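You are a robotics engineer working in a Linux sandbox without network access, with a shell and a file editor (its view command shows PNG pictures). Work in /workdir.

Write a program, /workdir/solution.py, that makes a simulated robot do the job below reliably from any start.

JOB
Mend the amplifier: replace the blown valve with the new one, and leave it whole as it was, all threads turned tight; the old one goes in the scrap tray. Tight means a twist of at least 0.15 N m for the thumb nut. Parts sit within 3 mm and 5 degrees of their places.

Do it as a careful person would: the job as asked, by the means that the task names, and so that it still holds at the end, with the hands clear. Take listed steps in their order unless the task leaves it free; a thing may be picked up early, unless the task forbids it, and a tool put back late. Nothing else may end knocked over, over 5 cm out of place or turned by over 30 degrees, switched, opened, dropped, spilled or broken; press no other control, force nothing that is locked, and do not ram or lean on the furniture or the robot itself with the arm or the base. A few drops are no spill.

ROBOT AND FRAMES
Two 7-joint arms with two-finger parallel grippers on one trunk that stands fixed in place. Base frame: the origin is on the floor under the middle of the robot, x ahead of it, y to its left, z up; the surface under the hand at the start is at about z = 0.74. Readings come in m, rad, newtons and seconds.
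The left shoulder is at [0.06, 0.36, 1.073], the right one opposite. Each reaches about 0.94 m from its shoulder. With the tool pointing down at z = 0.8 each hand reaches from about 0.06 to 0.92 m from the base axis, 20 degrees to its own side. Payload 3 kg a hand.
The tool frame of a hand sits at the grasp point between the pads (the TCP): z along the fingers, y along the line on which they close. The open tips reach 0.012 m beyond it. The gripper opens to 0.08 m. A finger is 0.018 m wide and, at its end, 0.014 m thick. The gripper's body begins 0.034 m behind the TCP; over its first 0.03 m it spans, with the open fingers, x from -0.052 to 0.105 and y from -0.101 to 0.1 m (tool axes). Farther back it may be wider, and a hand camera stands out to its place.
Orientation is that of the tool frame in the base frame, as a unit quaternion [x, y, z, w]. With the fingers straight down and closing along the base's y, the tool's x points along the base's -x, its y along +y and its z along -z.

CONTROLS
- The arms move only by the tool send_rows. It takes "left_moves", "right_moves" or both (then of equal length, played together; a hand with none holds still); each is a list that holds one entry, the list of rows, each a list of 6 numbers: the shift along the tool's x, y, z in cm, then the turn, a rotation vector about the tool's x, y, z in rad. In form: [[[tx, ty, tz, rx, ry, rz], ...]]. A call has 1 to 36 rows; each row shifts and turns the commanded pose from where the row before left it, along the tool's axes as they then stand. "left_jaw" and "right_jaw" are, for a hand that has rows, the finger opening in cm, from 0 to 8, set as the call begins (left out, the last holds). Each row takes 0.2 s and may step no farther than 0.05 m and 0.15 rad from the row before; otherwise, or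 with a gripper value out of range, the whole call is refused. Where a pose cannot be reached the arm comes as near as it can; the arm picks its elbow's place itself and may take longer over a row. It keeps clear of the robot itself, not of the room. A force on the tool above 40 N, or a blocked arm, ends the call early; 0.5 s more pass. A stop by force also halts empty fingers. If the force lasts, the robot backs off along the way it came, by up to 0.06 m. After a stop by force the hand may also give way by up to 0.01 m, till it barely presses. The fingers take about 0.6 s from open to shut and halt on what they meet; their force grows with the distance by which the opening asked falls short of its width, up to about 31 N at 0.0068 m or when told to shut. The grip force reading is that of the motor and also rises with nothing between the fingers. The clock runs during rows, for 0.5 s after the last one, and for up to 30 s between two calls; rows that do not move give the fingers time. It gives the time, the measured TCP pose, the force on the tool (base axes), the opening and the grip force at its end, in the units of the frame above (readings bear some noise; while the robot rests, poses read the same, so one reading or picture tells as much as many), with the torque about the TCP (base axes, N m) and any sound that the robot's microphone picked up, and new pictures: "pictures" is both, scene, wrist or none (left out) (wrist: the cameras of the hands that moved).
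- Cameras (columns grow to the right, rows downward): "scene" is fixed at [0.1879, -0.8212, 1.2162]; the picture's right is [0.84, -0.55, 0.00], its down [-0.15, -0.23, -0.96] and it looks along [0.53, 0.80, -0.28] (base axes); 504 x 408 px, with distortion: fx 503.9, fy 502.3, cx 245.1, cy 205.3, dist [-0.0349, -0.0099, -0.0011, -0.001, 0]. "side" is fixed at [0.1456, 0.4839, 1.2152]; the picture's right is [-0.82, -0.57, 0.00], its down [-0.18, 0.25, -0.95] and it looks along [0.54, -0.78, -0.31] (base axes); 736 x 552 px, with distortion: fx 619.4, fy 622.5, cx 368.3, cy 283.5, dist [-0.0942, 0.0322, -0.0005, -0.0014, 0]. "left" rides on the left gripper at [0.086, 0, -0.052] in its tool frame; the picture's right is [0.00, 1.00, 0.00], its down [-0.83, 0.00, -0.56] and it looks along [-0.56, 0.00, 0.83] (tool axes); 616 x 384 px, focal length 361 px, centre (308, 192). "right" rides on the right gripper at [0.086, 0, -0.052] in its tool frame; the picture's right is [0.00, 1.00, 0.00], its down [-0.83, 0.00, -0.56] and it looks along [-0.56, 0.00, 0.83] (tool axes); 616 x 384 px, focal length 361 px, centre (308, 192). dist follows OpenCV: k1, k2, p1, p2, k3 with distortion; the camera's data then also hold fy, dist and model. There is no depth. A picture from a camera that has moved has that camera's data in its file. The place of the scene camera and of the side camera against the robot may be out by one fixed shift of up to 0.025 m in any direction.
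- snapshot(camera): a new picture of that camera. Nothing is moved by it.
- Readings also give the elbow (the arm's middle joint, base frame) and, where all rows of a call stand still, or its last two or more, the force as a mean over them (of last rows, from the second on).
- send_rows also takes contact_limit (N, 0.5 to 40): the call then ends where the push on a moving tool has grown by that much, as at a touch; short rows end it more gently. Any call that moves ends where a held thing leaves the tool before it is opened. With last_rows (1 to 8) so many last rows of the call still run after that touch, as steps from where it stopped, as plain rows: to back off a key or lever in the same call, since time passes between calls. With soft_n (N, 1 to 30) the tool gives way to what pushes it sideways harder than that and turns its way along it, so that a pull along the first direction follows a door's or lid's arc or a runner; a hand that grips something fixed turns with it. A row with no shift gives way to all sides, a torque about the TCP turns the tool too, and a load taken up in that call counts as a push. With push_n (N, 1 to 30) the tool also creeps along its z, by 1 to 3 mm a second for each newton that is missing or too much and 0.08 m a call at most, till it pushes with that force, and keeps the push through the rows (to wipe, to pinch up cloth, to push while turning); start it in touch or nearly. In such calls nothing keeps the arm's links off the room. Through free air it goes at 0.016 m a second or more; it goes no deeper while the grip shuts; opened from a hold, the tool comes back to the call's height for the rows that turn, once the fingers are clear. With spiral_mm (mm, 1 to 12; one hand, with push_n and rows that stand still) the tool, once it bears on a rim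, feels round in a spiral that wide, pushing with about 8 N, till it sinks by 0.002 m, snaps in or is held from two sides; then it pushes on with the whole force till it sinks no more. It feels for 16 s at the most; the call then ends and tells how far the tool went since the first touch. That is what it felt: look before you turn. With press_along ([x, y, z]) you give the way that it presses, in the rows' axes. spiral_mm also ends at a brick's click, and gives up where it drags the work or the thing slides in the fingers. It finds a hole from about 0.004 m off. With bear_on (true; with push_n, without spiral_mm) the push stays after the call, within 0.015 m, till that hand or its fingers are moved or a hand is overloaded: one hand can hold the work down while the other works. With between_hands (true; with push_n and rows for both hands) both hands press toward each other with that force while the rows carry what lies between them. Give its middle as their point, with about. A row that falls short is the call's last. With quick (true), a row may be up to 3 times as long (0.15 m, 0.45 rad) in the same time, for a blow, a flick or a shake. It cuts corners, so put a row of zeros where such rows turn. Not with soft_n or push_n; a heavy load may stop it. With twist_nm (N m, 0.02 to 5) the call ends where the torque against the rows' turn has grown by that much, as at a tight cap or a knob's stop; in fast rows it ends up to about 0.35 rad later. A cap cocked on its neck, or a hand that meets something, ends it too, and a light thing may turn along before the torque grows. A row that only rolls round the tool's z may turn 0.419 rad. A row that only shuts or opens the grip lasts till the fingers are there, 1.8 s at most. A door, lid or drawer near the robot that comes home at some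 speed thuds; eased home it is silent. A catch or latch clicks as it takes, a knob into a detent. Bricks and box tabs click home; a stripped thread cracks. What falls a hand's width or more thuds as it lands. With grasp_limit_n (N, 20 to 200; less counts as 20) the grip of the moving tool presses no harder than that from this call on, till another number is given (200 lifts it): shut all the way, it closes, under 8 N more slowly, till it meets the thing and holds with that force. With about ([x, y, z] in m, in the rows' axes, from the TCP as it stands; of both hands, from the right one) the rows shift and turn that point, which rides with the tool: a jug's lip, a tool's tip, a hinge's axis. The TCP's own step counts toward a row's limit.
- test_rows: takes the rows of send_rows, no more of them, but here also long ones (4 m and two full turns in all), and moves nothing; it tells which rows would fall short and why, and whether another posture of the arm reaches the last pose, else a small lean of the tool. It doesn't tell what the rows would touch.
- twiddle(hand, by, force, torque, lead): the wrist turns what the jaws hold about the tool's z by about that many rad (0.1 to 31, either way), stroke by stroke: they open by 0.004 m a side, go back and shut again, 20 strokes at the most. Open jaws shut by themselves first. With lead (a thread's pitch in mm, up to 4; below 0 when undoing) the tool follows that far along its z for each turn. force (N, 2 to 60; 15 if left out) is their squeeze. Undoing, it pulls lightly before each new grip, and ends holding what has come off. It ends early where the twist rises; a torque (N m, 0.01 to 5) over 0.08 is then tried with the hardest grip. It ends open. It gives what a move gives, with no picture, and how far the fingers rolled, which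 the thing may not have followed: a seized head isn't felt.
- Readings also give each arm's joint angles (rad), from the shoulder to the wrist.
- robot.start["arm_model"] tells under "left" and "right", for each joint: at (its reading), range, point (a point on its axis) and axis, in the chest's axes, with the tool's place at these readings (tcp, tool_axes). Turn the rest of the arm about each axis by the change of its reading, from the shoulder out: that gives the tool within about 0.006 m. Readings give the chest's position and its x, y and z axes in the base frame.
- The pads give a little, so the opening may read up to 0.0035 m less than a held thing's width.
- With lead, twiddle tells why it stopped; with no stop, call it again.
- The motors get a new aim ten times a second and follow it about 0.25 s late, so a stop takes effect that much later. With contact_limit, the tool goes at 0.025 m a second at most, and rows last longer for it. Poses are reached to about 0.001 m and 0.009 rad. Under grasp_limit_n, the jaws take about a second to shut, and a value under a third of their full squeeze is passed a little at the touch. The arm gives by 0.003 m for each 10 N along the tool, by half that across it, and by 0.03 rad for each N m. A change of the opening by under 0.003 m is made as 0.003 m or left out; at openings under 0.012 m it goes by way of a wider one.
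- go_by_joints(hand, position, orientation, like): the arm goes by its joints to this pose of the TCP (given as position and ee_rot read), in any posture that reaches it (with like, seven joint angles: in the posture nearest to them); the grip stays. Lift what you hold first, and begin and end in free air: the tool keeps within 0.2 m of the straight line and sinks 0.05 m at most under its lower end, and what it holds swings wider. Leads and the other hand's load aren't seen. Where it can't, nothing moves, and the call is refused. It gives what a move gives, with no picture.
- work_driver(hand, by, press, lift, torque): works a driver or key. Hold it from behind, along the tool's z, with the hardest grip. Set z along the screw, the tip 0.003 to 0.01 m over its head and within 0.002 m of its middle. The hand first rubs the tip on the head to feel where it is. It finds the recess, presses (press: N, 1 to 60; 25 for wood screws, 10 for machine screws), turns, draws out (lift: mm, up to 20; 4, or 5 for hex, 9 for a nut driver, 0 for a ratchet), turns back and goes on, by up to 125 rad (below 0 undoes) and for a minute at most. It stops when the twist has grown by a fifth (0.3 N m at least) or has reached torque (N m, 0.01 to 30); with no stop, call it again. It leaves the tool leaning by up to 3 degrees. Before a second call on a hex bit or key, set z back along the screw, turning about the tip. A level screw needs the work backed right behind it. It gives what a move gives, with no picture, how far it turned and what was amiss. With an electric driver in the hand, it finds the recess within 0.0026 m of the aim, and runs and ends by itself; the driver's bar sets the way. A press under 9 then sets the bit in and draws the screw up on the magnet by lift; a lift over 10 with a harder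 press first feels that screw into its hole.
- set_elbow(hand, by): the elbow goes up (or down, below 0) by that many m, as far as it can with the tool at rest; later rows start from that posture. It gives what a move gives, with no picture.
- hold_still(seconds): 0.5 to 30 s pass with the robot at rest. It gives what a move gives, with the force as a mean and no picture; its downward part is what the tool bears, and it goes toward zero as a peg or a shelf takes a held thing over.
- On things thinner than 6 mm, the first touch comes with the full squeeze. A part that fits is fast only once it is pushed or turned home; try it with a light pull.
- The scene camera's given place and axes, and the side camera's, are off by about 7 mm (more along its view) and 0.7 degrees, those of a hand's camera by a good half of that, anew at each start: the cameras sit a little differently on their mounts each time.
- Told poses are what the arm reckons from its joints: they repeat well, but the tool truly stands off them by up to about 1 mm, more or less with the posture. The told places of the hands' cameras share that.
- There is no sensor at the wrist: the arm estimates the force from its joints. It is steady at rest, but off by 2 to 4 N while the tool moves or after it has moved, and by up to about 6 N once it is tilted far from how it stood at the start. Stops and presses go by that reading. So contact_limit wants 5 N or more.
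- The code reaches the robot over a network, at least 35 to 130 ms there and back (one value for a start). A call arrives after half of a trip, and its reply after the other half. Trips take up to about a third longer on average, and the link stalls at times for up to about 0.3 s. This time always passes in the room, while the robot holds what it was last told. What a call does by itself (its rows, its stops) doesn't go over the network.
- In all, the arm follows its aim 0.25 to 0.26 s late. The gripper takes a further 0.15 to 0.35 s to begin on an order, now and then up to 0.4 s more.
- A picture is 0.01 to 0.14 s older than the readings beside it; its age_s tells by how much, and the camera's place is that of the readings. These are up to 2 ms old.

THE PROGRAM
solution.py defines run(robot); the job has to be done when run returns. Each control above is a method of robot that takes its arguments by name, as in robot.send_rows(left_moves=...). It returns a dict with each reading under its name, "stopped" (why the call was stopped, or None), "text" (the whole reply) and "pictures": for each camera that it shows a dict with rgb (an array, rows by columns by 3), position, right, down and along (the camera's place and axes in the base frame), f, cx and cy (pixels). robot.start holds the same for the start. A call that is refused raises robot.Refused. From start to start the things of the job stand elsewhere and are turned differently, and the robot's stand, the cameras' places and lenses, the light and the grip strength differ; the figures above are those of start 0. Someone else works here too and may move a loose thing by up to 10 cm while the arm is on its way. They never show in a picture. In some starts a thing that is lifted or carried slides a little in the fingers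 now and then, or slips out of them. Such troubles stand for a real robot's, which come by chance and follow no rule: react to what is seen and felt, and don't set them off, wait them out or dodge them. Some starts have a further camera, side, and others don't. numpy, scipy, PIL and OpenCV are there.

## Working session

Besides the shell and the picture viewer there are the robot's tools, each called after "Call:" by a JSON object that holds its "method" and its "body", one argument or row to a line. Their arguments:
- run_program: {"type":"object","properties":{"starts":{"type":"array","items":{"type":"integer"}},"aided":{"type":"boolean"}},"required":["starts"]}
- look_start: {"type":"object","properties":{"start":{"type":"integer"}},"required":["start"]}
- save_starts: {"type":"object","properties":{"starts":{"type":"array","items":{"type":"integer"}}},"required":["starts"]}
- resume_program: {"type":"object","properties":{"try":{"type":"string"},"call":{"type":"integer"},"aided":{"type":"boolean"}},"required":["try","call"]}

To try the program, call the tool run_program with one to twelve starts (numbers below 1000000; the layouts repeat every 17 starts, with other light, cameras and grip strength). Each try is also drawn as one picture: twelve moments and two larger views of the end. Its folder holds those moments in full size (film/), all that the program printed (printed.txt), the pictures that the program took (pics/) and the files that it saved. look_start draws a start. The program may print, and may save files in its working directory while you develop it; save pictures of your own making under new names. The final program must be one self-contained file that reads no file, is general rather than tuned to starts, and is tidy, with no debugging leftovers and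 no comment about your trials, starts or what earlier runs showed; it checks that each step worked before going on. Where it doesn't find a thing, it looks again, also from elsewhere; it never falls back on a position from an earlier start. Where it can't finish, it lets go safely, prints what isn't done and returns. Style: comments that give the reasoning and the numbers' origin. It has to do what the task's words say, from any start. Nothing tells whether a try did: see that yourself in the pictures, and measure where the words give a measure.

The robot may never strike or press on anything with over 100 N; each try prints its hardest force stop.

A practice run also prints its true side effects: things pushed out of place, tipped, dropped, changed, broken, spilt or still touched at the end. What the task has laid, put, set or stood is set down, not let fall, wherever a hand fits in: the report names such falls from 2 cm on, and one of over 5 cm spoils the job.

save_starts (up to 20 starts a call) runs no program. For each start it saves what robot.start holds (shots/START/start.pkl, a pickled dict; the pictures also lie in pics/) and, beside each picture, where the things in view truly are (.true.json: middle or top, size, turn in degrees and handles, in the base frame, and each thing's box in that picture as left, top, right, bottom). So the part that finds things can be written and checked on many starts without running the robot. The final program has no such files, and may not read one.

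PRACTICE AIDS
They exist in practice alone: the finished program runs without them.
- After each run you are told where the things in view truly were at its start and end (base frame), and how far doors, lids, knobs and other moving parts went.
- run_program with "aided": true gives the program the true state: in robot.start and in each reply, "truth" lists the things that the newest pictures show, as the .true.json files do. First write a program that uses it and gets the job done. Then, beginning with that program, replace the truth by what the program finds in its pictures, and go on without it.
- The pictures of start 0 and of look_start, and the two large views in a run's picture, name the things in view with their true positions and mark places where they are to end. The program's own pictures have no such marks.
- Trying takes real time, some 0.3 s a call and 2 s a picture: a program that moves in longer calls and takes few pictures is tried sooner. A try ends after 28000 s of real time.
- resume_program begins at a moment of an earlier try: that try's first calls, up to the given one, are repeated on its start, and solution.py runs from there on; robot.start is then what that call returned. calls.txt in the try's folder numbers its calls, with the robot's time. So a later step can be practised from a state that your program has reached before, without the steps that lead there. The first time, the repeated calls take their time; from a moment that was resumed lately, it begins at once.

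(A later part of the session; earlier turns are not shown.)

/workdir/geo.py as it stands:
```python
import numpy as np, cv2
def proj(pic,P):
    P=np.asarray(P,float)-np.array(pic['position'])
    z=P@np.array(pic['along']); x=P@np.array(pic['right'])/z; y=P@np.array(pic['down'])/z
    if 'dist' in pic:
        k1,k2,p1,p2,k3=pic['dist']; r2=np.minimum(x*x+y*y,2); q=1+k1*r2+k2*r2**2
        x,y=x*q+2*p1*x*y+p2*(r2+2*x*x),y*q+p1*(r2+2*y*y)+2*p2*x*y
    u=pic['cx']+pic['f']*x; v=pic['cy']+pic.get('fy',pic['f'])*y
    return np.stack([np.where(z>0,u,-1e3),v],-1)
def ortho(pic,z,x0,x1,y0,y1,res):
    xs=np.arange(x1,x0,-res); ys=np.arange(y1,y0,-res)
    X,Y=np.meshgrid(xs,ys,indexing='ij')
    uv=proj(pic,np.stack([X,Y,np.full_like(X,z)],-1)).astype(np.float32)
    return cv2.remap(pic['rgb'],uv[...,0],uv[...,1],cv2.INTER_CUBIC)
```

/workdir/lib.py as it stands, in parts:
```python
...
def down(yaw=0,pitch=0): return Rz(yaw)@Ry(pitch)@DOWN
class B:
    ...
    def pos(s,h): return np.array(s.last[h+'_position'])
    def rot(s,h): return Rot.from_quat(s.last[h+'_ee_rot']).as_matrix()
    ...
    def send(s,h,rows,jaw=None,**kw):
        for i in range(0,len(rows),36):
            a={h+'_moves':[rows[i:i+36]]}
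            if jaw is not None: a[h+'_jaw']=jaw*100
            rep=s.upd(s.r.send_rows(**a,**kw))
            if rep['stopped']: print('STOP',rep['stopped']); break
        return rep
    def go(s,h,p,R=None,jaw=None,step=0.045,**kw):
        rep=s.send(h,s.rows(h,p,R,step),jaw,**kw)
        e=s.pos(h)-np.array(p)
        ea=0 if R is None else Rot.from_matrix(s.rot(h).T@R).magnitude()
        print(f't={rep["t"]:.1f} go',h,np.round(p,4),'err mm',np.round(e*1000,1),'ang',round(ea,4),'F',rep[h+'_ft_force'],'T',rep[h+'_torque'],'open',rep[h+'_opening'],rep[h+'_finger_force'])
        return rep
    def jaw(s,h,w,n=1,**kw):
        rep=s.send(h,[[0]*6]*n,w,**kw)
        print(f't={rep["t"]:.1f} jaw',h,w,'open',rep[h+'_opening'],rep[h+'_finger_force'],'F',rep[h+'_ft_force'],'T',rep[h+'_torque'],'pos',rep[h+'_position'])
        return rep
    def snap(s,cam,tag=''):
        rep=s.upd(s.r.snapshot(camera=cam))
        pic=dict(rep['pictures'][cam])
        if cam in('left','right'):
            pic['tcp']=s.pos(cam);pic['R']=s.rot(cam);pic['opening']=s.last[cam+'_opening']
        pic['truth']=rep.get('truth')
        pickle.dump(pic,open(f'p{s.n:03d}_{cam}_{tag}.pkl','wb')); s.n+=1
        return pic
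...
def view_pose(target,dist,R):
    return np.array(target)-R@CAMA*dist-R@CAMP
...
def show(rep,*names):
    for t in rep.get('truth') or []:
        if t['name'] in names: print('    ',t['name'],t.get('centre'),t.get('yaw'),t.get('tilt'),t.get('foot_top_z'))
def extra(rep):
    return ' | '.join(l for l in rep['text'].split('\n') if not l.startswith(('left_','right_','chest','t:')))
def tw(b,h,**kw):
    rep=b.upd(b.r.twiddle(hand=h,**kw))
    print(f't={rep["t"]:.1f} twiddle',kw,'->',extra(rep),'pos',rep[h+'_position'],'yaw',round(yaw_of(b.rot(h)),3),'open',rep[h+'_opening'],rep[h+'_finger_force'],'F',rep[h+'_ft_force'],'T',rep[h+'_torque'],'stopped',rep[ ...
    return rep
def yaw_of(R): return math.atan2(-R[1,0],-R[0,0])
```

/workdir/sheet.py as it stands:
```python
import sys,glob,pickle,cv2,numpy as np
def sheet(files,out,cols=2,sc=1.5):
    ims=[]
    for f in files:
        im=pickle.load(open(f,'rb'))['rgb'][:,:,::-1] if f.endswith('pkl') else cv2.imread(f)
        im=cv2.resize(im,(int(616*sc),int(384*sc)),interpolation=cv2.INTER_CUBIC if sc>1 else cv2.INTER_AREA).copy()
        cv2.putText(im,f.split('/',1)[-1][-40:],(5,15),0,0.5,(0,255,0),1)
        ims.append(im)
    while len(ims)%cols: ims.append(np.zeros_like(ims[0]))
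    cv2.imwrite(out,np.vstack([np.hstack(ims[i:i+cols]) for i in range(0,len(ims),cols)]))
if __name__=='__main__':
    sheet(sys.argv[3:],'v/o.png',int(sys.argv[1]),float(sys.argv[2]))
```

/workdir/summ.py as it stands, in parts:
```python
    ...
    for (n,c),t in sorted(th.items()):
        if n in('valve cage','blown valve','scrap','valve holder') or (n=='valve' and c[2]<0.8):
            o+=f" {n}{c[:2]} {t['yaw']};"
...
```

View /workdir/v/o.png

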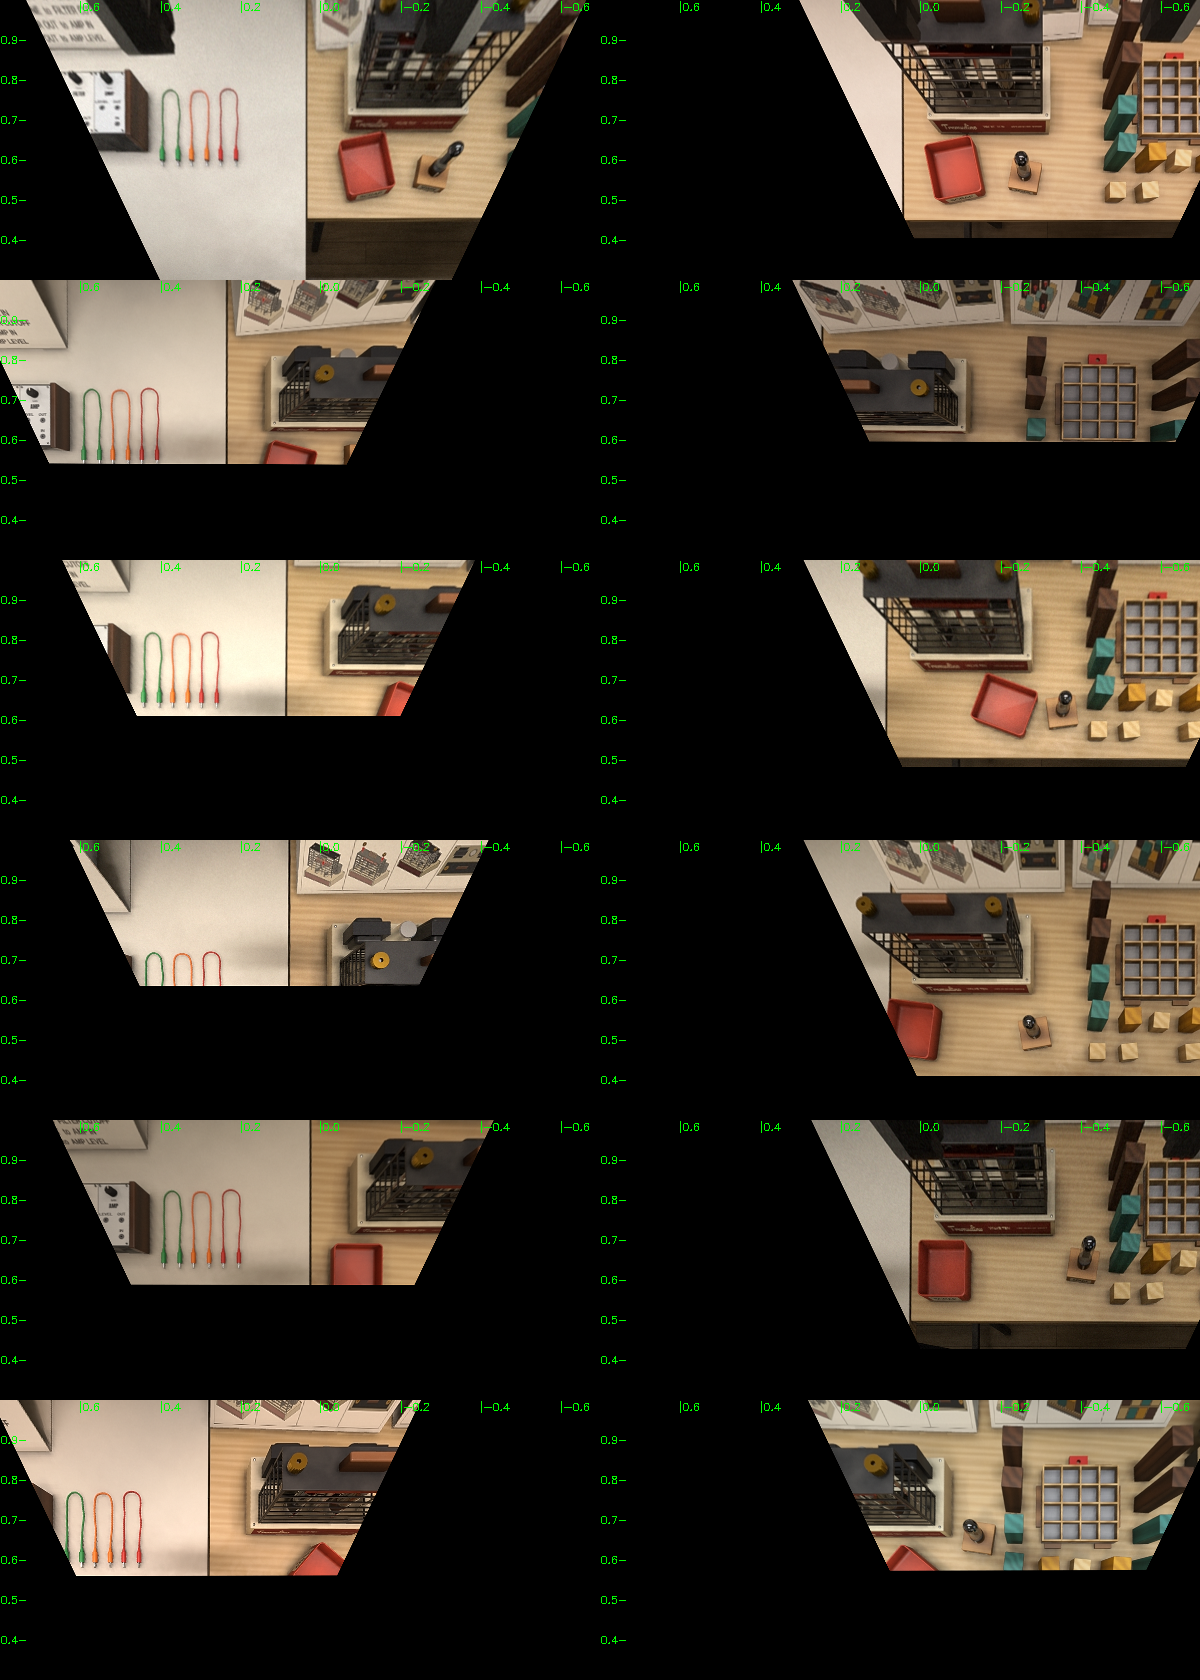

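```bash
cd /workdir; cat runs/004_start0/calls.txt | tail -5; cat >> lib.py <<'E'
def turn_to(b,h,yaw,p=None,jaw=None):
    """roll about z through the side that the last joint allows"""
    q=b.last[h+'_joint angles'][6]
    cur=yaw_of(b.rot(h)); d=(yaw-cur+np.pi)%(2*np.pi)-np.pi
    # joint 7 grows with a turn about tool z (down), for both arms?
    cands=[x for x in (d,d+2*np.pi,d-2*np.pi) if -3.6<q-x*(1 if h=='right' else -1)<2.05]
    d=min(cands,key=abs) if cands else d
    n=int(np.ceil(abs(d)/0.4))
    if n: b.send(h,[[0,0,0,0,0,-d/n]]*n,jaw)
    return b.go(h,b.pos(h) if p is None else p,down(yaw))
E
cat > solution.py <<'E'
import sys,os
sys.path.insert(0,'/workdir')
from lib import *
def put(b,h,x,y,z,R,jaw):
    b.go(h,[x,y,1.0],R); b.go(h,[x,y,z+0.02],R)
    rep=b.go(h,[x,y,z-0.005],R,step=0.002,contact_limit=6); print(extra(rep))
    b.jaw(h,jaw); b.go(h,[x,y,1.0],R)
def run(robot):
    b=B(robot)
    h='right'
    cx,cy=0.706,-0.195
    b.go(h,[cx,cy-0.101,1.0])
    turn_to(b,h,0); print(b.last['right_joint angles'])
    b.snap(h,'held')
    put(b,h,0.50,-0.37,0.754,down(),0.045)
    show(b.snap(h,'put'),'thumb nut')
    p=np.array([cx,cy+0.101,0.929])
    b.go(h,p+[0,0,0.07],down(),jaw=0.04)
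    b.go(h,p+[0,0,0.03],down())
    b.go(h,p,down(),step=0.01)
    for i in range(3):
        rep=tw(b,h,by=-31,force=30,lead=-1.0)
        if rep[h+'_finger_force']>5: break
    b.go(h,b.pos(h)+[0,0,0.06]);turn_to(b,h,0)
    put(b,h,0.57,-0.37,0.754,down(),0.045)
    b.go(h,view_pose([cx,cy,0.92],0.22,down()),down()); b.snap(h,'nonuts')
    b.go(h,view_pose([cx,cy-0.101,0.92],0.12,down()),down()); b.snap(h,'nonuts')
    b.go(h,[cx,cy,1.0],down())
    turn_to(b,h,np.pi/2)
    b.go(h,[cx,cy,0.96],down(np.pi/2)); b.snap(h,'handle')
    b.go(h,[cx,cy,0.93],down(np.pi/2),step=0.01)
    b.jaw(h,0); b.snap(h,'handle')
    for z in (0.94,0.96,1.0,1.04,1.08):
        b.go(h,[cx,cy,z],down(np.pi/2),step=0.01); 
    show(b.snap(h,'lift'),'valve cage')
    b.go(h,[0.5,0.12,1.08],down(np.pi/2),step=0.03)
    turn_to(b,h,0)
    b.go(h,[0.5,0.12,0.90],down(0),step=0.03)
    rep=b.go(h,[0.5,0.12,0.87],down(0),step=0.002,contact_limit=6); print(extra(rep))
    b.jaw(h,0.04); b.go(h,[0.5,0.12,1.0],down(0))
    show(b.snap(h,'cageput'),'valve cage')
    b.go(h,view_pose([cx,cy,0.88],0.22,down()),down(),jaw=0.08); b.snap(h,'open')
    b.go(h,view_pose([cx,cy,0.85],0.22,down(0,-0.5)),down(0,-0.5)); b.snap(h,'open')
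    b.go(h,view_pose([cx,cy,0.88],0.22,down()),down())
E
```

```text
14 129.7 s twiddle
15 187.7 s twiddle
16 187.8 s snapshot
17 188.6 s send_rows
18 188.7 s snapshot
```

Call:
{"method": "resume_program", "body": {
  "try": "runs/004_start0",
  "call": 17,
  "aided": true
}}

```text
start 0: the program ran to its end; ended at 431 s after 55 calls; force stops 1, the hardest at 68 N; side effects: none; picture: runs/005_start0/film.png
truly, at the start (base frame, m): valve retainer middle [0.706, -0.195, 0.884], turned -90.0 degrees; valve cage middle [0.706, -0.195, 0.864], turned -90.0 degrees; valve middle [0.706, -0.15, 0.837], turned -90.0 degrees; valve middle [0.554, -0.271, 0.794], turned -101.0 degrees; thumb nut middle [0.706, -0.195, 0.895], turned -90.0 degrees; thumb nut middle [0.706, -0.094, 0.922], turned -90.0 degrees; thumb nut middle [0.706, -0.296, 0.922], turned -90.0 degrees; blown valve middle [0.706, -0.24, 0.837], turned -90.0 degrees; scrap top [0.565, -0.108, 0.744], turned -78.0 degrees; valve holder middle [0.554, -0.271, 0.751], turned -101.0 degrees; diffuser block middle [0.591, -0.483, 0.781], turned -96.0 degrees; diffuser block middle [0.515, -0.485, 0.757], turned -90.0 degrees; scrap tray middle [0.565, -0.108, 0.757], turned -78.0 degrees; diffuser block middle [0.667, -0.483, 0.781], turned -91.0 degrees; diffuser block middle [0.515, -0.56, 0.757], turned -84.0 degrees; diffuser block middle [0.588, -0.56, 0.769], turned -87.0 degrees
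truly, at the end (base frame, m): valve retainer middle [0.706, -0.195, 0.884], turned -90.0 degrees; valve cage middle [0.502, 0.12, 0.814], turned 180.0 degrees; valve middle [0.706, -0.15, 0.837], turned -90.0 degrees; valve middle [0.555, -0.27, 0.794], turned -100.0 degrees; thumb nut middle [0.706, -0.195, 0.895], turned -90.0 degrees; thumb nut middle [0.57, -0.371, 0.747], turned 88.0 degrees; thumb nut middle [0.501, -0.37, 0.747], turned 83.0 degrees; blown valve middle [0.706, -0.24, 0.837], turned -90.0 degrees; scrap top [0.565, -0.108, 0.744], turned -78.0 degrees; valve amplifier middle [0.743, -0.195, 0.832], turned -90.0 degrees; valve holder middle [0.554, -0.271, 0.751], turned -101.0 degrees; scrap tray middle [0.565, -0.108, 0.757], turned -78.0 degrees; amplifier leaflet middle [0.977, -0.192, 0.873], turned -85.0 degrees; diffuser block middle [0.743, -0.48, 0.793], turned -95.0 degrees; diffuser block middle [0.667, -0.483, 0.781], turned -91.0 degrees; diffuser block middle [0.591, -0.483, 0.781], turned -96.0 degrees
.02] open 0.0451 0.0
t=405.4 jaw right 0 open 0.0139 31.1 F [-0.3, -2.3, 3.0] T [0.25, 0.02, 0.01] pos [0.7066, -0.1956, 0.9305]
t=406.4 go right [ 0.706 -0.195  0.94 ] err mm [-0.7  0.1 -1.3] ang 0.0047 F [0.6, -1.4, -5.0] T [0.12, 0.04, -0.05] open 0.0139 31.2
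t=407.6 go right [ 0.706 -0.195  0.96 ] err mm [ 0.6 -0.1  0.3] ang 0.0024 F [-1.3, -2.3, -4.6] T [0.21, -0.09, 0.0] open 0.0139 30.8
t=408.9 go right [ 0.706 -0.195  1.   ] err mm [-0.8  0.6 -0.1] ang 0.008 F [-1.7, -2.5, -5.0] T [0.44, -0.22, -0.2] open 0.0139 31.3
t=410.5 go right [ 0.706 -0.195  1.04 ] err mm [-0.1 -0.3  0.3] ang 0.0069 F [-0.1, -2.2, -5.0] T [0.09, 0.18, 0.08] open 0.0141 31.2
t=411.9 go right [ 0.706 -0.195  1.08 ] err mm [ 0.7 -0.5  0.4] ang 0.0069 F [-0.9, -1.3, -5.6] T [0.21, -0.1, 0.03] open 0.0141 31.1
     valve cage [0.706, -0.195, 1.014] -90.0 0 [0.939, 1.089]
t=415.1 go right [0.5  0.12 1.08] err mm [-1.3 -1.1 -0.3] ang 0.0035 F [1.2, -3.2, -4.7] T [0.3, -0.08, 0.13] open 0.0141 31.1
t=417.4 go right [0.4987 0.1191 1.0802] err mm [-1.   0.9 -0.8] ang 0.0094 F [0.6, -0.7, -3.4] T [-0.02, -0.13, 0.01] open 0.0141 30.9
t=419.2 go right [0.5  0.12 0.9 ] err mm [0.3 0.7 0.4] ang 0.0063 F [0.2, -1.4, -3.9] T [0.19, -0.08, 0.33] open 0.0141 31.3
STOP stopped in row 13 (right hand): the force on the tool changed by as much as was asked; the commanded pose now lies on the row's line, as far along as the tool got
t=422.4 go right [0.5  0.12 0.87] err mm [ 0.3 -0.2 10.3] ang 0.0057 F [1.0, -0.5, -2.0] T [0.2, 0.07, 0.11] open 0.0141 30.8
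right joints allow a turn about the tool's z of: [1.745, -5.061] | stops so far: 1, the hardest at 68 N | stopped in row 13 (right hand): the force on the tool changed by as much as was asked; the commanded pose now lies on the row's line, as far along as the tool got
t=423.6 jaw right 0.04 open 0.04 0.0 F [0.4, -0.7, 1.2] T [0.21, 0.02, 0.08] pos [0.5006, 0.1197, 0.8805]
t=425.5 go right [0.5  0.12 1.  ] err mm [ 0.7  0.6 -0.4] ang 0.0049 F [-0.8, -0.8, -1.5] T [0.09, -0.25, 0.0] open 0.04 0.1
     valve cage [0.502, 0.12, 0.814] 180.0 0 [0.74, 0.889]
t=427.8 go right [ 0.6682 -0.195   1.0098] err mm [-0.9 -0.8 -0.2] ang 0.0063 F [-0.7, 0.0, -0.3] T [0.1, 0.0, 0.1] open 0.0801 0.0
t=429.4 go right [ 0.6106 -0.195   0.9458] err mm [ 0.5  0.7 -0.8] ang 0.0071 F [-0.5, -1.2, 0.9] T [0.08, -0.03, 0.25] open 0.0801 0.0
t=430.8 go right [ 0.6682 -0.195   1.0098] err mm [0.  0.5 1.3] ang 0.004 F [-0.2, -2.4, 0.2] T [0.18, -0.11, 0.2] open 0.0801 0.1
```

```bash
cd /workdir; cut -c1-260 runs/005_start0/printed.txt | head -42; ls runs/005_start0/*.pkl;  python3 sheet.py 3 1.0 runs/005_start0/p*.pkl
```

```text
t=189.4 go right [ 0.706 -0.296  1.   ] err mm [-0.3  0.7 -0.4] ang 0 F [-0.9, -2.1, -1.6] T [0.31, -0.14, -0.06] open 0.0242 30.8
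t=192.8 go right [ 0.706  -0.2948  1.0002] err mm [-0.3 -0.4 -0.6] ang 0.0136 F [-0.6, -1.5, -0.9] T [0.2, -0.05, 0.0] open 0.024 31.7
[-0.016, 0.37, 0.129, 1.756, -0.049, 1.018, 0.143]
t=195.2 go right [ 0.5  -0.37  1.  ] err mm [0.  0.  0.9] ang 0.0045 F [-1.4, -1.9, 0.3] T [0.09, -0.03, 0.27] open 0.024 30.9
t=197.1 go right [ 0.5   -0.37   0.774] err mm [ 0.3  0.1 -0.1] ang 0.0057 F [-0.9, -1.7, -0.4] T [0.13, -0.09, 0.1] open 0.024 30.7
STOP stopped in row 12 (right hand): the force on the tool changed by as much as was asked; the commanded pose now lies on the row's line, as far along as the tool got
t=200.1 go right [ 0.5   -0.37   0.749] err mm [0.8 0.  5.6] ang 0.0035 F [-0.2, -0.4, -0.6] T [0.06, 0.01, 0.0] open 0.024 30.8
right joints allow a turn about the tool's z of: [2.967, -4.538] | stopped in row 12 (right hand): the force on the tool changed by as much as was asked; the commanded pose now lies on the row's line, as far along as the tool got
t=202.0 jaw right 0.045 open 0.0449 0.2 F [-0.1, -1.4, -0.7] T [0.1, -0.03, 0.01] pos [0.5001, -0.3704, 0.7554]
t=203.9 go right [ 0.5  -0.37  1.  ] err mm [ 1.1 -0.6  0.1] ang 0.0045 F [0.1, -2.7, -0.5] T [0.07, -0.02, -0.01] open 0.0449 0.1
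     thumb nut [0.706, -0.195, 0.895] -90.0 0 [0.888, 0.902]
     thumb nut [0.706, -0.094, 0.922] -90.0 0 [0.915, 0.929]
     thumb nut [0.501, -0.37, 0.747] 83.0 0 [0.74, 0.754]
t=206.2 go right [ 0.706 -0.094  0.999] err mm [-0.9  1.   0.4] ang 0.0075 F [-1.5, -1.3, -0.7] T [0.23, -0.26, -0.1] open 0.0398 0.1
t=207.1 go right [ 0.706 -0.094  0.959] err mm [ 0.3  0.4 -0.4] ang 0.006 F [-1.2, -1.9, 0.7] T [0.05, -0.22, 0.12] open 0.0398 0.0
t=208.3 go right [ 0.706 -0.094  0.929] err mm [ 0.3 -0.2  0.8] ang 0.008 F [-0.2, -1.8, -0.4] T [0.27, 0.07, 0.04] open 0.0398 0.0
t=275.1 twiddle {'by': -31, 'force': 30, 'lead': -1.0} -> fingers rolled: -16.755 | strokes: 6 pos [0.7059, -0.0935, 0.9326] yaw -2.083 open 0.0381 0.1 F [0.2, -1.3, -0.1] T [-0.02, -0.01, 0.08] stopped None ['stopped', 'text', 't', 'fingers rolled', 'strokes'
t=350.4 twiddle {'by': -31, 'force': 30, 'lead': -1.0} -> fingers rolled: -15.533 | strokes: 6 pos [0.706, -0.0933, 0.9349] yaw -2.255 open 0.0381 0.0 F [-0.2, -1.8, -0.6] T [-0.03, -0.05, 0.25] stopped None ['stopped', 'text', 't', 'fingers rolled', 'strokes'
t=381.0 twiddle {'by': -31, 'force': 30, 'lead': -1.0} -> fingers rolled: -6.283 | strokes: 3 | stopped: it has come off its thread and is still held pos [0.706, -0.0933, 0.9402] yaw -2.253 open 0.0242 30.1 F [-0.7, -1.4, -1.8] T [0.26, -0.1, -0.05] stopped it
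t=382.0 go right [ 0.706  -0.0933  1.0002] err mm [-0.3 -0.1 -0.1] ang 0 F [0.5, -2.2, -1.7] T [0.29, 0.17, 0.07] open 0.0242 30.9
t=385.5 go right [ 0.706  -0.0929  1.0007] err mm [-0.1 -0.1 -0.4] ang 0.0066 F [0.8, -2.5, 0.4] T [0.23, 0.04, 0.16] open 0.0242 30.8
t=387.5 go right [ 0.57 -0.37  1.  ] err mm [-1.1  0.5 -1. ] ang 0.0069 F [-0.1, 0.3, -0.8] T [-0.04, -0.04, 0.12] open 0.0242 31.0
STOP stopped in row 6 (right hand): the force on the tool passed its limit at 68 N (the readings are from after the stop); the commanded pose is now the measured one
t=389.4 go right [ 0.57  -0.37   0.774] err mm [-0.5 -0.6 28.3] ang 0.0082 F [-0.4, -2.5, 0.8] T [0.41, -0.04, 0.28] open 0.0242 30.5
STOP stopped in row 3 (right hand): the force on the tool changed by as much as was asked; the commanded pose now lies on the row's line, as far along as the tool got
t=390.6 go right [ 0.57  -0.37   0.749] err mm [-0.2 -0.5 52.1] ang 0.0164 F [0.6, -1.9, 0.7] T [0.54, 0.09, 0.33] open 0.0242 31.0
right joints allow a turn about the tool's z of: [2.793, -4.363] | stops so far: 1, the hardest at 68 N | stopped in row 3 (right hand): the force on the tool changed by as much as was asked; the commanded pose now lies on the row's line, as far along as the t
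t=391.8 jaw right 0.045 open 0.0451 0.1 F [0.0, -1.6, 0.4] T [0.4, 0.06, 0.35] pos [0.5699, -0.3702, 0.8015]
t=393.4 go right [ 0.57 -0.37  1.  ] err mm [-0.9  1.1  0.1] ang 0.0045 F [-0.9, -0.3, -0.7] T [0.09, -0.02, 0.15] open 0.0451 0.1
t=395.7 go right [ 0.6682 -0.195   1.0498] err mm [ 0.2 -1.5 -1. ] ang 0.0049 F [-1.2, 0.1, -0.5] T [0.04, -0.26, 0.2] open 0.0451 0.1
t=397.9 go right [ 0.7245 -0.296   0.9672] err mm [0.5 1.8 0.1] ang 0.004 F [0.4, -1.1, 0.3] T [0.16, 0.03, 0.15] open 0.0451 0.1
t=399.1 go right [ 0.706 -0.195  1.   ] err mm [-0.4  0.3 -0.5] ang 0.0028 F [-0.2, -3.2, -0.3] T [0.33, 0.02, 0.19] open 0.0451 0.1
t=401.2 go right [ 0.7059 -0.1942  0.9995] err mm [ 0.1 -0.4  0. ] ang 0.006 F [-1.6, -1.0, 0.1] T [0.02, -0.31, 0.24] open 0.0451 0.1
t=402.8 go right [ 0.706 -0.195  0.96 ] err mm [-0.2  0.2  0.2] ang 0.006 F [-1.7, -1.4, 0.0] T [0.08, -0.13, 0.23] open 0.0451 0.0
t=404.2 go right [ 0.706 -0.195  0.93 ] err mm [ 0.6 -0.5  0.4] ang 0.0069 F [-0.5, -2.2, 0.7] T [0.26, -0.02, 0.02] open 0.0451 0.0
t=405.4 jaw right 0 open 0.0139 31.1 F [-0.3, -2.3, 3.0] T [0.25, 0.02, 0.01] pos [0.7066, -0.1956, 0.9305]
t=406.4 go right [ 0.706 -0.195  0.94 ] err mm [-0.7  0.1 -1.3] ang 0.0047 F [0.6, -1.4, -5.0] T [0.12, 0.04, -0.05] open 0.0139 31.2
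t=407.6 go right [ 0.706 -0.195  0.96 ] err mm [ 0.6 -0.1  0.3] ang 0.0024 F [-1.3, -2.3, -4.6] T [0.21, -0.09, 0.0] open 0.0139 30.8
t=408.9 go right [ 0.706 -0.195  1.   ] err mm [-0.8  0.6 -0.1] ang 0.008 F [-1.7, -2.5, -5.0] T [0.44, -0.22, -0.2] open 0.0139 31.3
t=410.5 go right [ 0.706 -0.195  1.04 ] err mm [-0.1 -0.3  0.3] ang 0.0069 F [-0.1, -2.2, -5.0] T [0.09, 0.18, 0.08] open 0.0141 31.2
t=411.9 go right [ 0.706 -0.195  1.08 ] err mm [ 0.7 -0.5  0.4] ang 0.0069 F [-0.9, -1.3, -5.6] T [0.21, -0.1, 0.03] open 0.0141 31.1
     valve cage [0.706, -0.195, 1.014] -90.0 0 [0.939, 1.089]
runs/005_start0/p000_right_held.pkl
runs/005_start0/p001_right_put.pkl
runs/005_start0/p002_right_nonuts.pkl
runs/005_start0/p003_right_nonuts.pkl
runs/005_start0/p004_right_handle.pkl
runs/005_start0/p005_right_handle.pkl
runs/005_start0/p006_right_lift.pkl
runs/005_start0/p007_right_cageput.pkl
runs/005_start0/p008_right_open.pkl
runs/005_start0/p009_right_open.pkl
```

View /workdir/v/o.png

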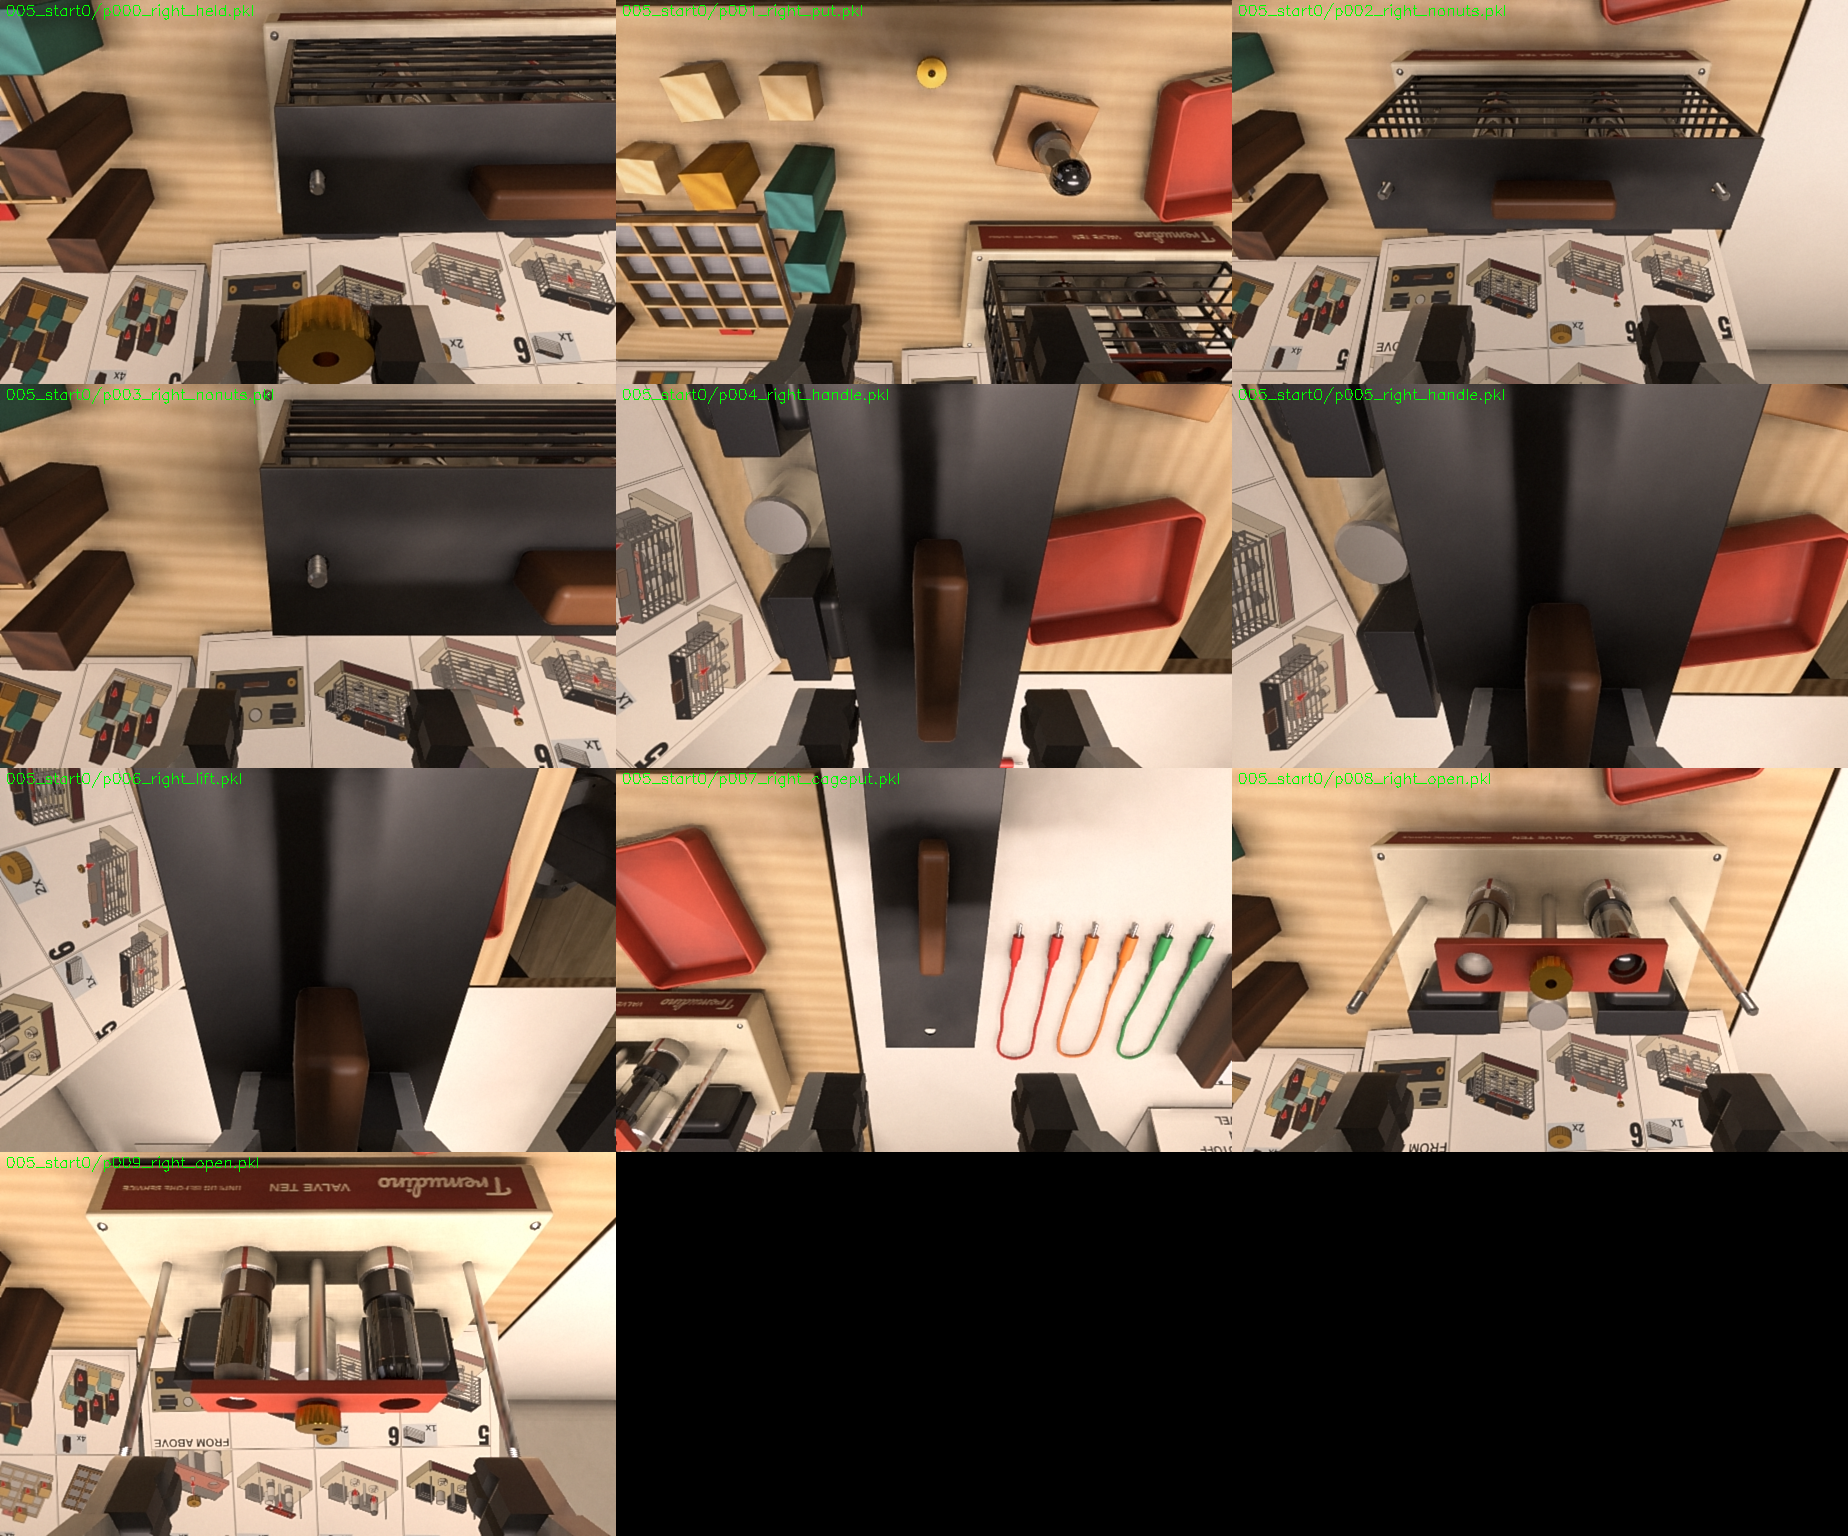

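```bash
cd /workdir; tail -2 runs/005_start0/calls.txt; cat > solution.py <<'E'
import sys,os
sys.path.insert(0,'/workdir')
from lib import *
def run(robot):
    b=B(robot)
    h='right'
    cx,cy=0.706,-0.195
    b.go(h,[0.42,-0.45,1.1],down(),jaw=0.045)
    for yaw in (0.99,0.99-np.pi/2,0.99+np.pi/2):
        turn_to(b,h,yaw,[0.36,-0.56,1.12])
        p=b.snap('scene'); pickle.dump((b.pos(h),b.rot(h)),open(f'pose{b.n}.pk','wb'))
E
```

```text
71 429.4 s snapshot
72 430.8 s send_rows
```

Call:
{"method": "resume_program", "body": {
  "try": "runs/005_start0",
  "call": 72,
  "aided": true
}}

```text
start 0: the program ran to its end; ended at 448 s after 10 calls; force stops 1, the hardest at 58 N; side effects: none; picture: runs/006_start0/film.png
truly, at the start (base frame, m): valve retainer middle [0.706, -0.195, 0.884], turned -90.0 degrees; valve cage middle [0.706, -0.195, 0.864], turned -90.0 degrees; valve middle [0.706, -0.15, 0.837], turned -90.0 degrees; valve middle [0.554, -0.271, 0.794], turned -101.0 degrees; thumb nut middle [0.706, -0.195, 0.895], turned -90.0 degrees; thumb nut middle [0.706, -0.094, 0.922], turned -90.0 degrees; thumb nut middle [0.706, -0.296, 0.922], turned -90.0 degrees; blown valve middle [0.706, -0.24, 0.837], turned -90.0 degrees; scrap top [0.565, -0.108, 0.744], turned -78.0 degrees; valve holder middle [0.554, -0.271, 0.751], turned -101.0 degrees; diffuser block middle [0.591, -0.483, 0.781], turned -96.0 degrees; diffuser block middle [0.515, -0.485, 0.757], turned -90.0 degrees; scrap tray middle [0.565, -0.108, 0.757], turned -78.0 degrees; diffuser block middle [0.667, -0.483, 0.781], turned -91.0 degrees; diffuser block middle [0.515, -0.56, 0.757], turned -84.0 degrees; diffuser block middle [0.588, -0.56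, 0.769], turned -87.0 degrees
truly, at the end (base frame, m): valve retainer middle [0.706, -0.195, 0.884], turned -90.0 degrees; valve cage middle [0.511, 0.124, 0.814], turned 178.0 degrees; valve middle [0.706, -0.15, 0.837], turned -90.0 degrees; valve middle [0.554, -0.271, 0.794], turned -101.0 degrees; thumb nut middle [0.706, -0.195, 0.895], turned -90.0 degrees; thumb nut middle [0.563, -0.368, 0.747], turned 94.0 degrees; thumb nut middle [0.5, -0.37, 0.747], turned 87.0 degrees; blown valve middle [0.706, -0.24, 0.837], turned -90.0 degrees; scrap top [0.565, -0.108, 0.744], turned -78.0 degrees; diffuser block middle [0.515, -0.56, 0.757], turned -84.0 degrees; diffuser block middle [0.515, -0.485, 0.757], turned -90.0 degrees; diffuser block middle [0.591, -0.483, 0.781], turned -96.0 degrees; diffuser block middle [0.588, -0.56, 0.769], turned -87.0 degrees; diffuser block middle [0.515, -0.71, 0.757], turned -85.0 degrees; diffuser block middle [0.588, -0.635, 0.757], turned -95.0 degrees; diffuser block middle [0.588, -0.71, 0.769], turned -94.0 degrees
t=439.9 go right [ 0.42 -0.45  1.1 ] err mm [-1.7  1.  -2.4] ang 0.0085 F [-0.6, -1.1, 0.6] T [0.09, -0.13, 0.15] open 0.0451 0.1
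t=442.3 go right [ 0.36 -0.56  1.12] err mm [-1.1  0.5 -0.9] ang 0.0092 F [0.1, -1.3, -0.6] T [0.11, -0.05, 0.12] open 0.0451 0.2
t=444.5 go right [ 0.36 -0.56  1.12] err mm [-0.6  0.3  0.7] ang 0.0099 F [0.1, -1.8, -0.4] T [0.15, 0.09, 0.18] open 0.0451 0.1
t=447.5 go right [ 0.36 -0.56  1.12] err mm [ 0.  -0.1  0.4] ang 0.0047 F [-0.9, -0.1, -0.9] T [0.0, 0.0, 0.09] open 0.0451 0.1
```

```bash
cd /workdir; cat > /tmp/a.py <<'E'
import sys; sys.path.insert(0,'/workdir')
from geo import *; import pickle,glob
ims=[]
for i,f in enumerate(sorted(glob.glob('runs/006_start0/p0*.pkl'))):
    pic=pickle.load(open(f,'rb')); p,R=pickle.load(open(f'runs/006_start0/pose{i+1}.pk','rb'))
    im=cv2.resize(pic['rgb'][:,:,::-1],None,fx=2,fy=2,interpolation=cv2.INTER_CUBIC)
    def L(a,c,col=(0,255,0)):
        u=proj(pic,np.array([p+R@np.array(a),p+R@np.array(c)]))*2+.5
        cv2.line(im,tuple(u[0].astype(int)),tuple(u[1].astype(int)),col,1)
    for z in(-0.034,-0.064):
        if i==0: L((0,-.1,z),(0,.1,z)); 
        else: L((-.052,0,z),(.105,0,z))
    for k in np.arange(-.1,.101,.01):
        if i==0: L((0,k,-.034),(0,k,-.03),(0,0,255))
        else: L((k,0,-.034),(k,0,-.03),(0,0,255))
    L((0,0,0),(0,0,.012),(255,0,0))
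    ims.append(im[:520])
cv2.imwrite('v/o.png',np.vstack(ims))
E
python3 /tmp/a.py
```

```text
(no output)
```

View /workdir/v/o.png

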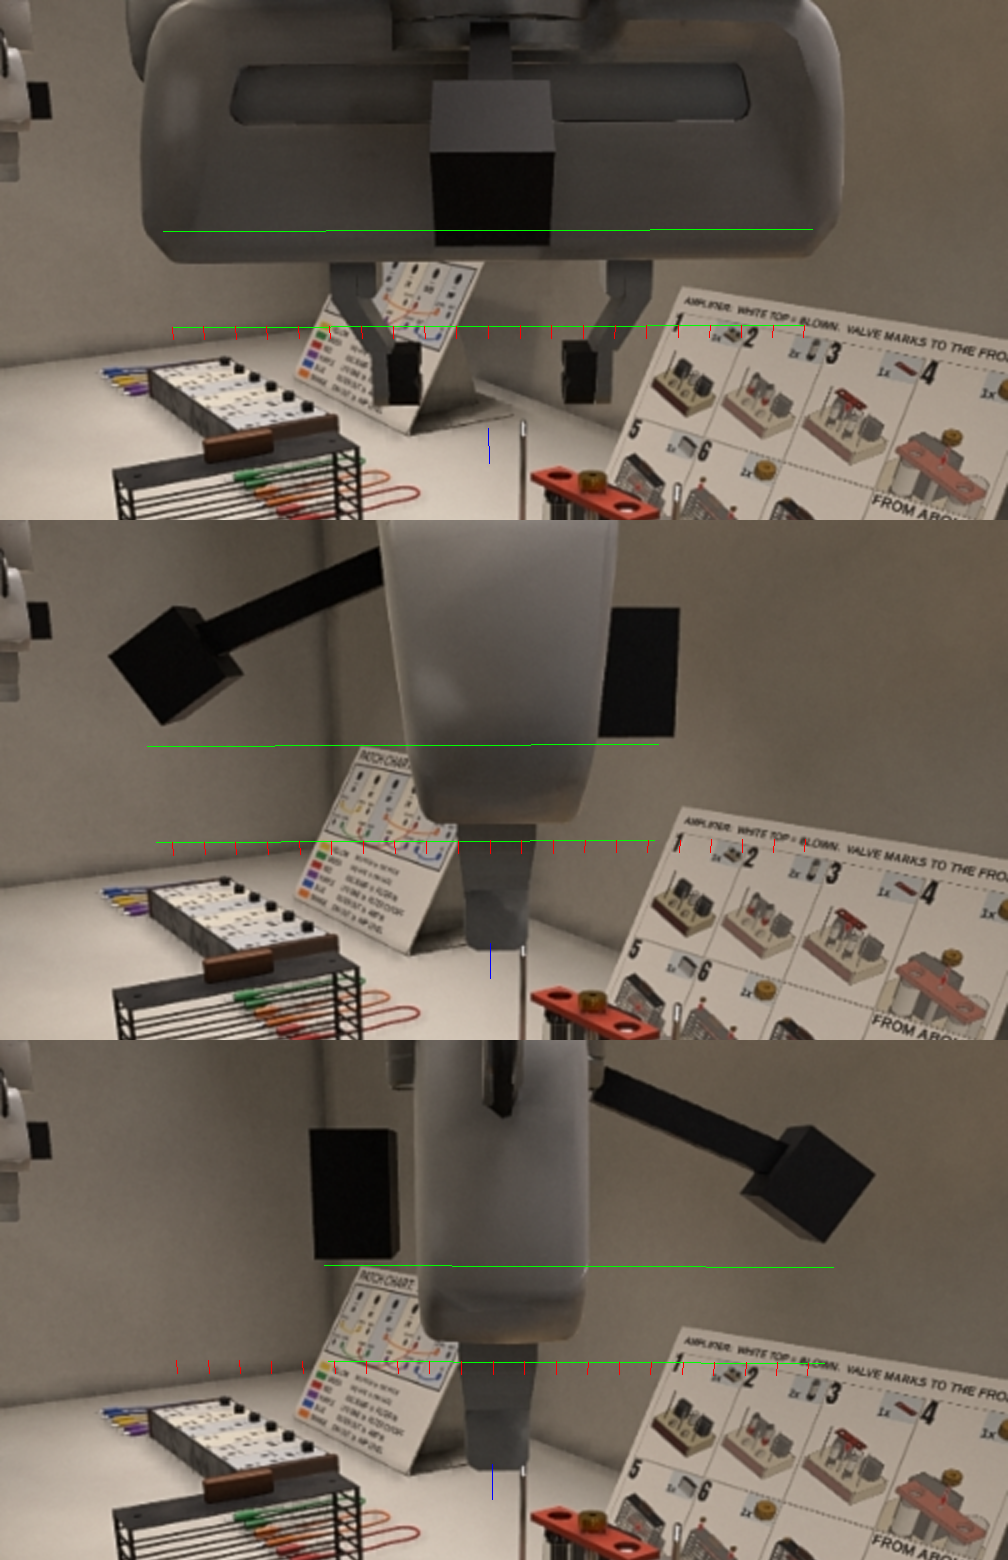

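```bash
cd /workdir; cat >> lib.py <<'E'
def put(b,h,x,y,z,R,jaw,hi=1.0):
    b.go(h,[x,y,hi],R); b.go(h,[x,y,z+0.02],R,step=0.03)
    rep=b.go(h,[x,y,z-0.005],R,step=0.002,contact_limit=6)
    b.jaw(h,jaw); b.go(h,[x,y,hi],R)
E
cat > solution.py <<'E'
import sys,os
sys.path.insert(0,'/workdir')
from lib import *
def run(robot):
    b=B(robot)
    h='right'
    cx,cy=0.706,-0.195
    p=np.array([cx,cy,0.902])
    b.go(h,p+[0,0,0.07],down(),jaw=0.04)
    b.go(h,p+[0,0,0.03],down())
    b.go(h,p,down(),step=0.01)
    for i in range(4):
        rep=tw(b,h,by=-31,force=30,lead=-1.0)
        if rep[h+'_finger_force']>5: break
    b.go(h,b.pos(h)+[0,0,0.08]);turn_to(b,h,0)
    put(b,h,0.478,-0.20,0.754,down(),0.045)
    b.go(h,view_pose([cx,cy,0.88],0.17,down()),down(),jaw=0.06); b.snap(h,'nonut')
    b.go(h,[cx,cy,1.0],down())
    Y=np.pi/2
    turn_to(b,h,Y)
    b.go(h,[cx,cy,0.93],down(Y)); b.snap(h,'ret')
    b.go(h,[cx,cy,0.887],down(Y),step=0.005,contact_limit=8)
    b.jaw(h,0); b.snap(h,'ret')
    for z in (0.895,0.91,1.05):
        b.go(h,[cx,cy,z],down(Y),step=0.01 if z<1 else 0.04); 
    show(b.snap(h,'retlift'),'valve retainer')
    put(b,h,0.45,0.28,0.747,down(Y),0.055,hi=1.05)
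    show(b.snap(h,'retput'),'valve retainer')
    b.go(h,[cx,cy,1.05],down(Y))
    turn_to(b,h,0)
    b.go(h,view_pose([cx,cy,0.88],0.17,down()),down(),jaw=0.06); b.snap(h,'noret')
    b.go(h,[cx,cy-0.045,1.0],down())
    Y=-np.pi/2
    turn_to(b,h,Y)
    b.go(h,[cx,cy-0.045,0.92],down(Y),jaw=0.05); b.snap(h,'valve')
    b.go(h,[cx,cy-0.045,0.866],down(Y),step=0.005,contact_limit=8)
    b.jaw(h,0); b.snap(h,'valve')
    for i in range(8):
        b.send(h,[[0,0,-0.1,0,0,0]]*3+[[0]*6]*2); print(b.pos(h),b.last[h+'_ft_force'],b.last[h+'_opening'],extra(b.last))
    show(b.snap(h,'pull'),'blown valve','valve amplifier')
E
```

```text
(no output)
```

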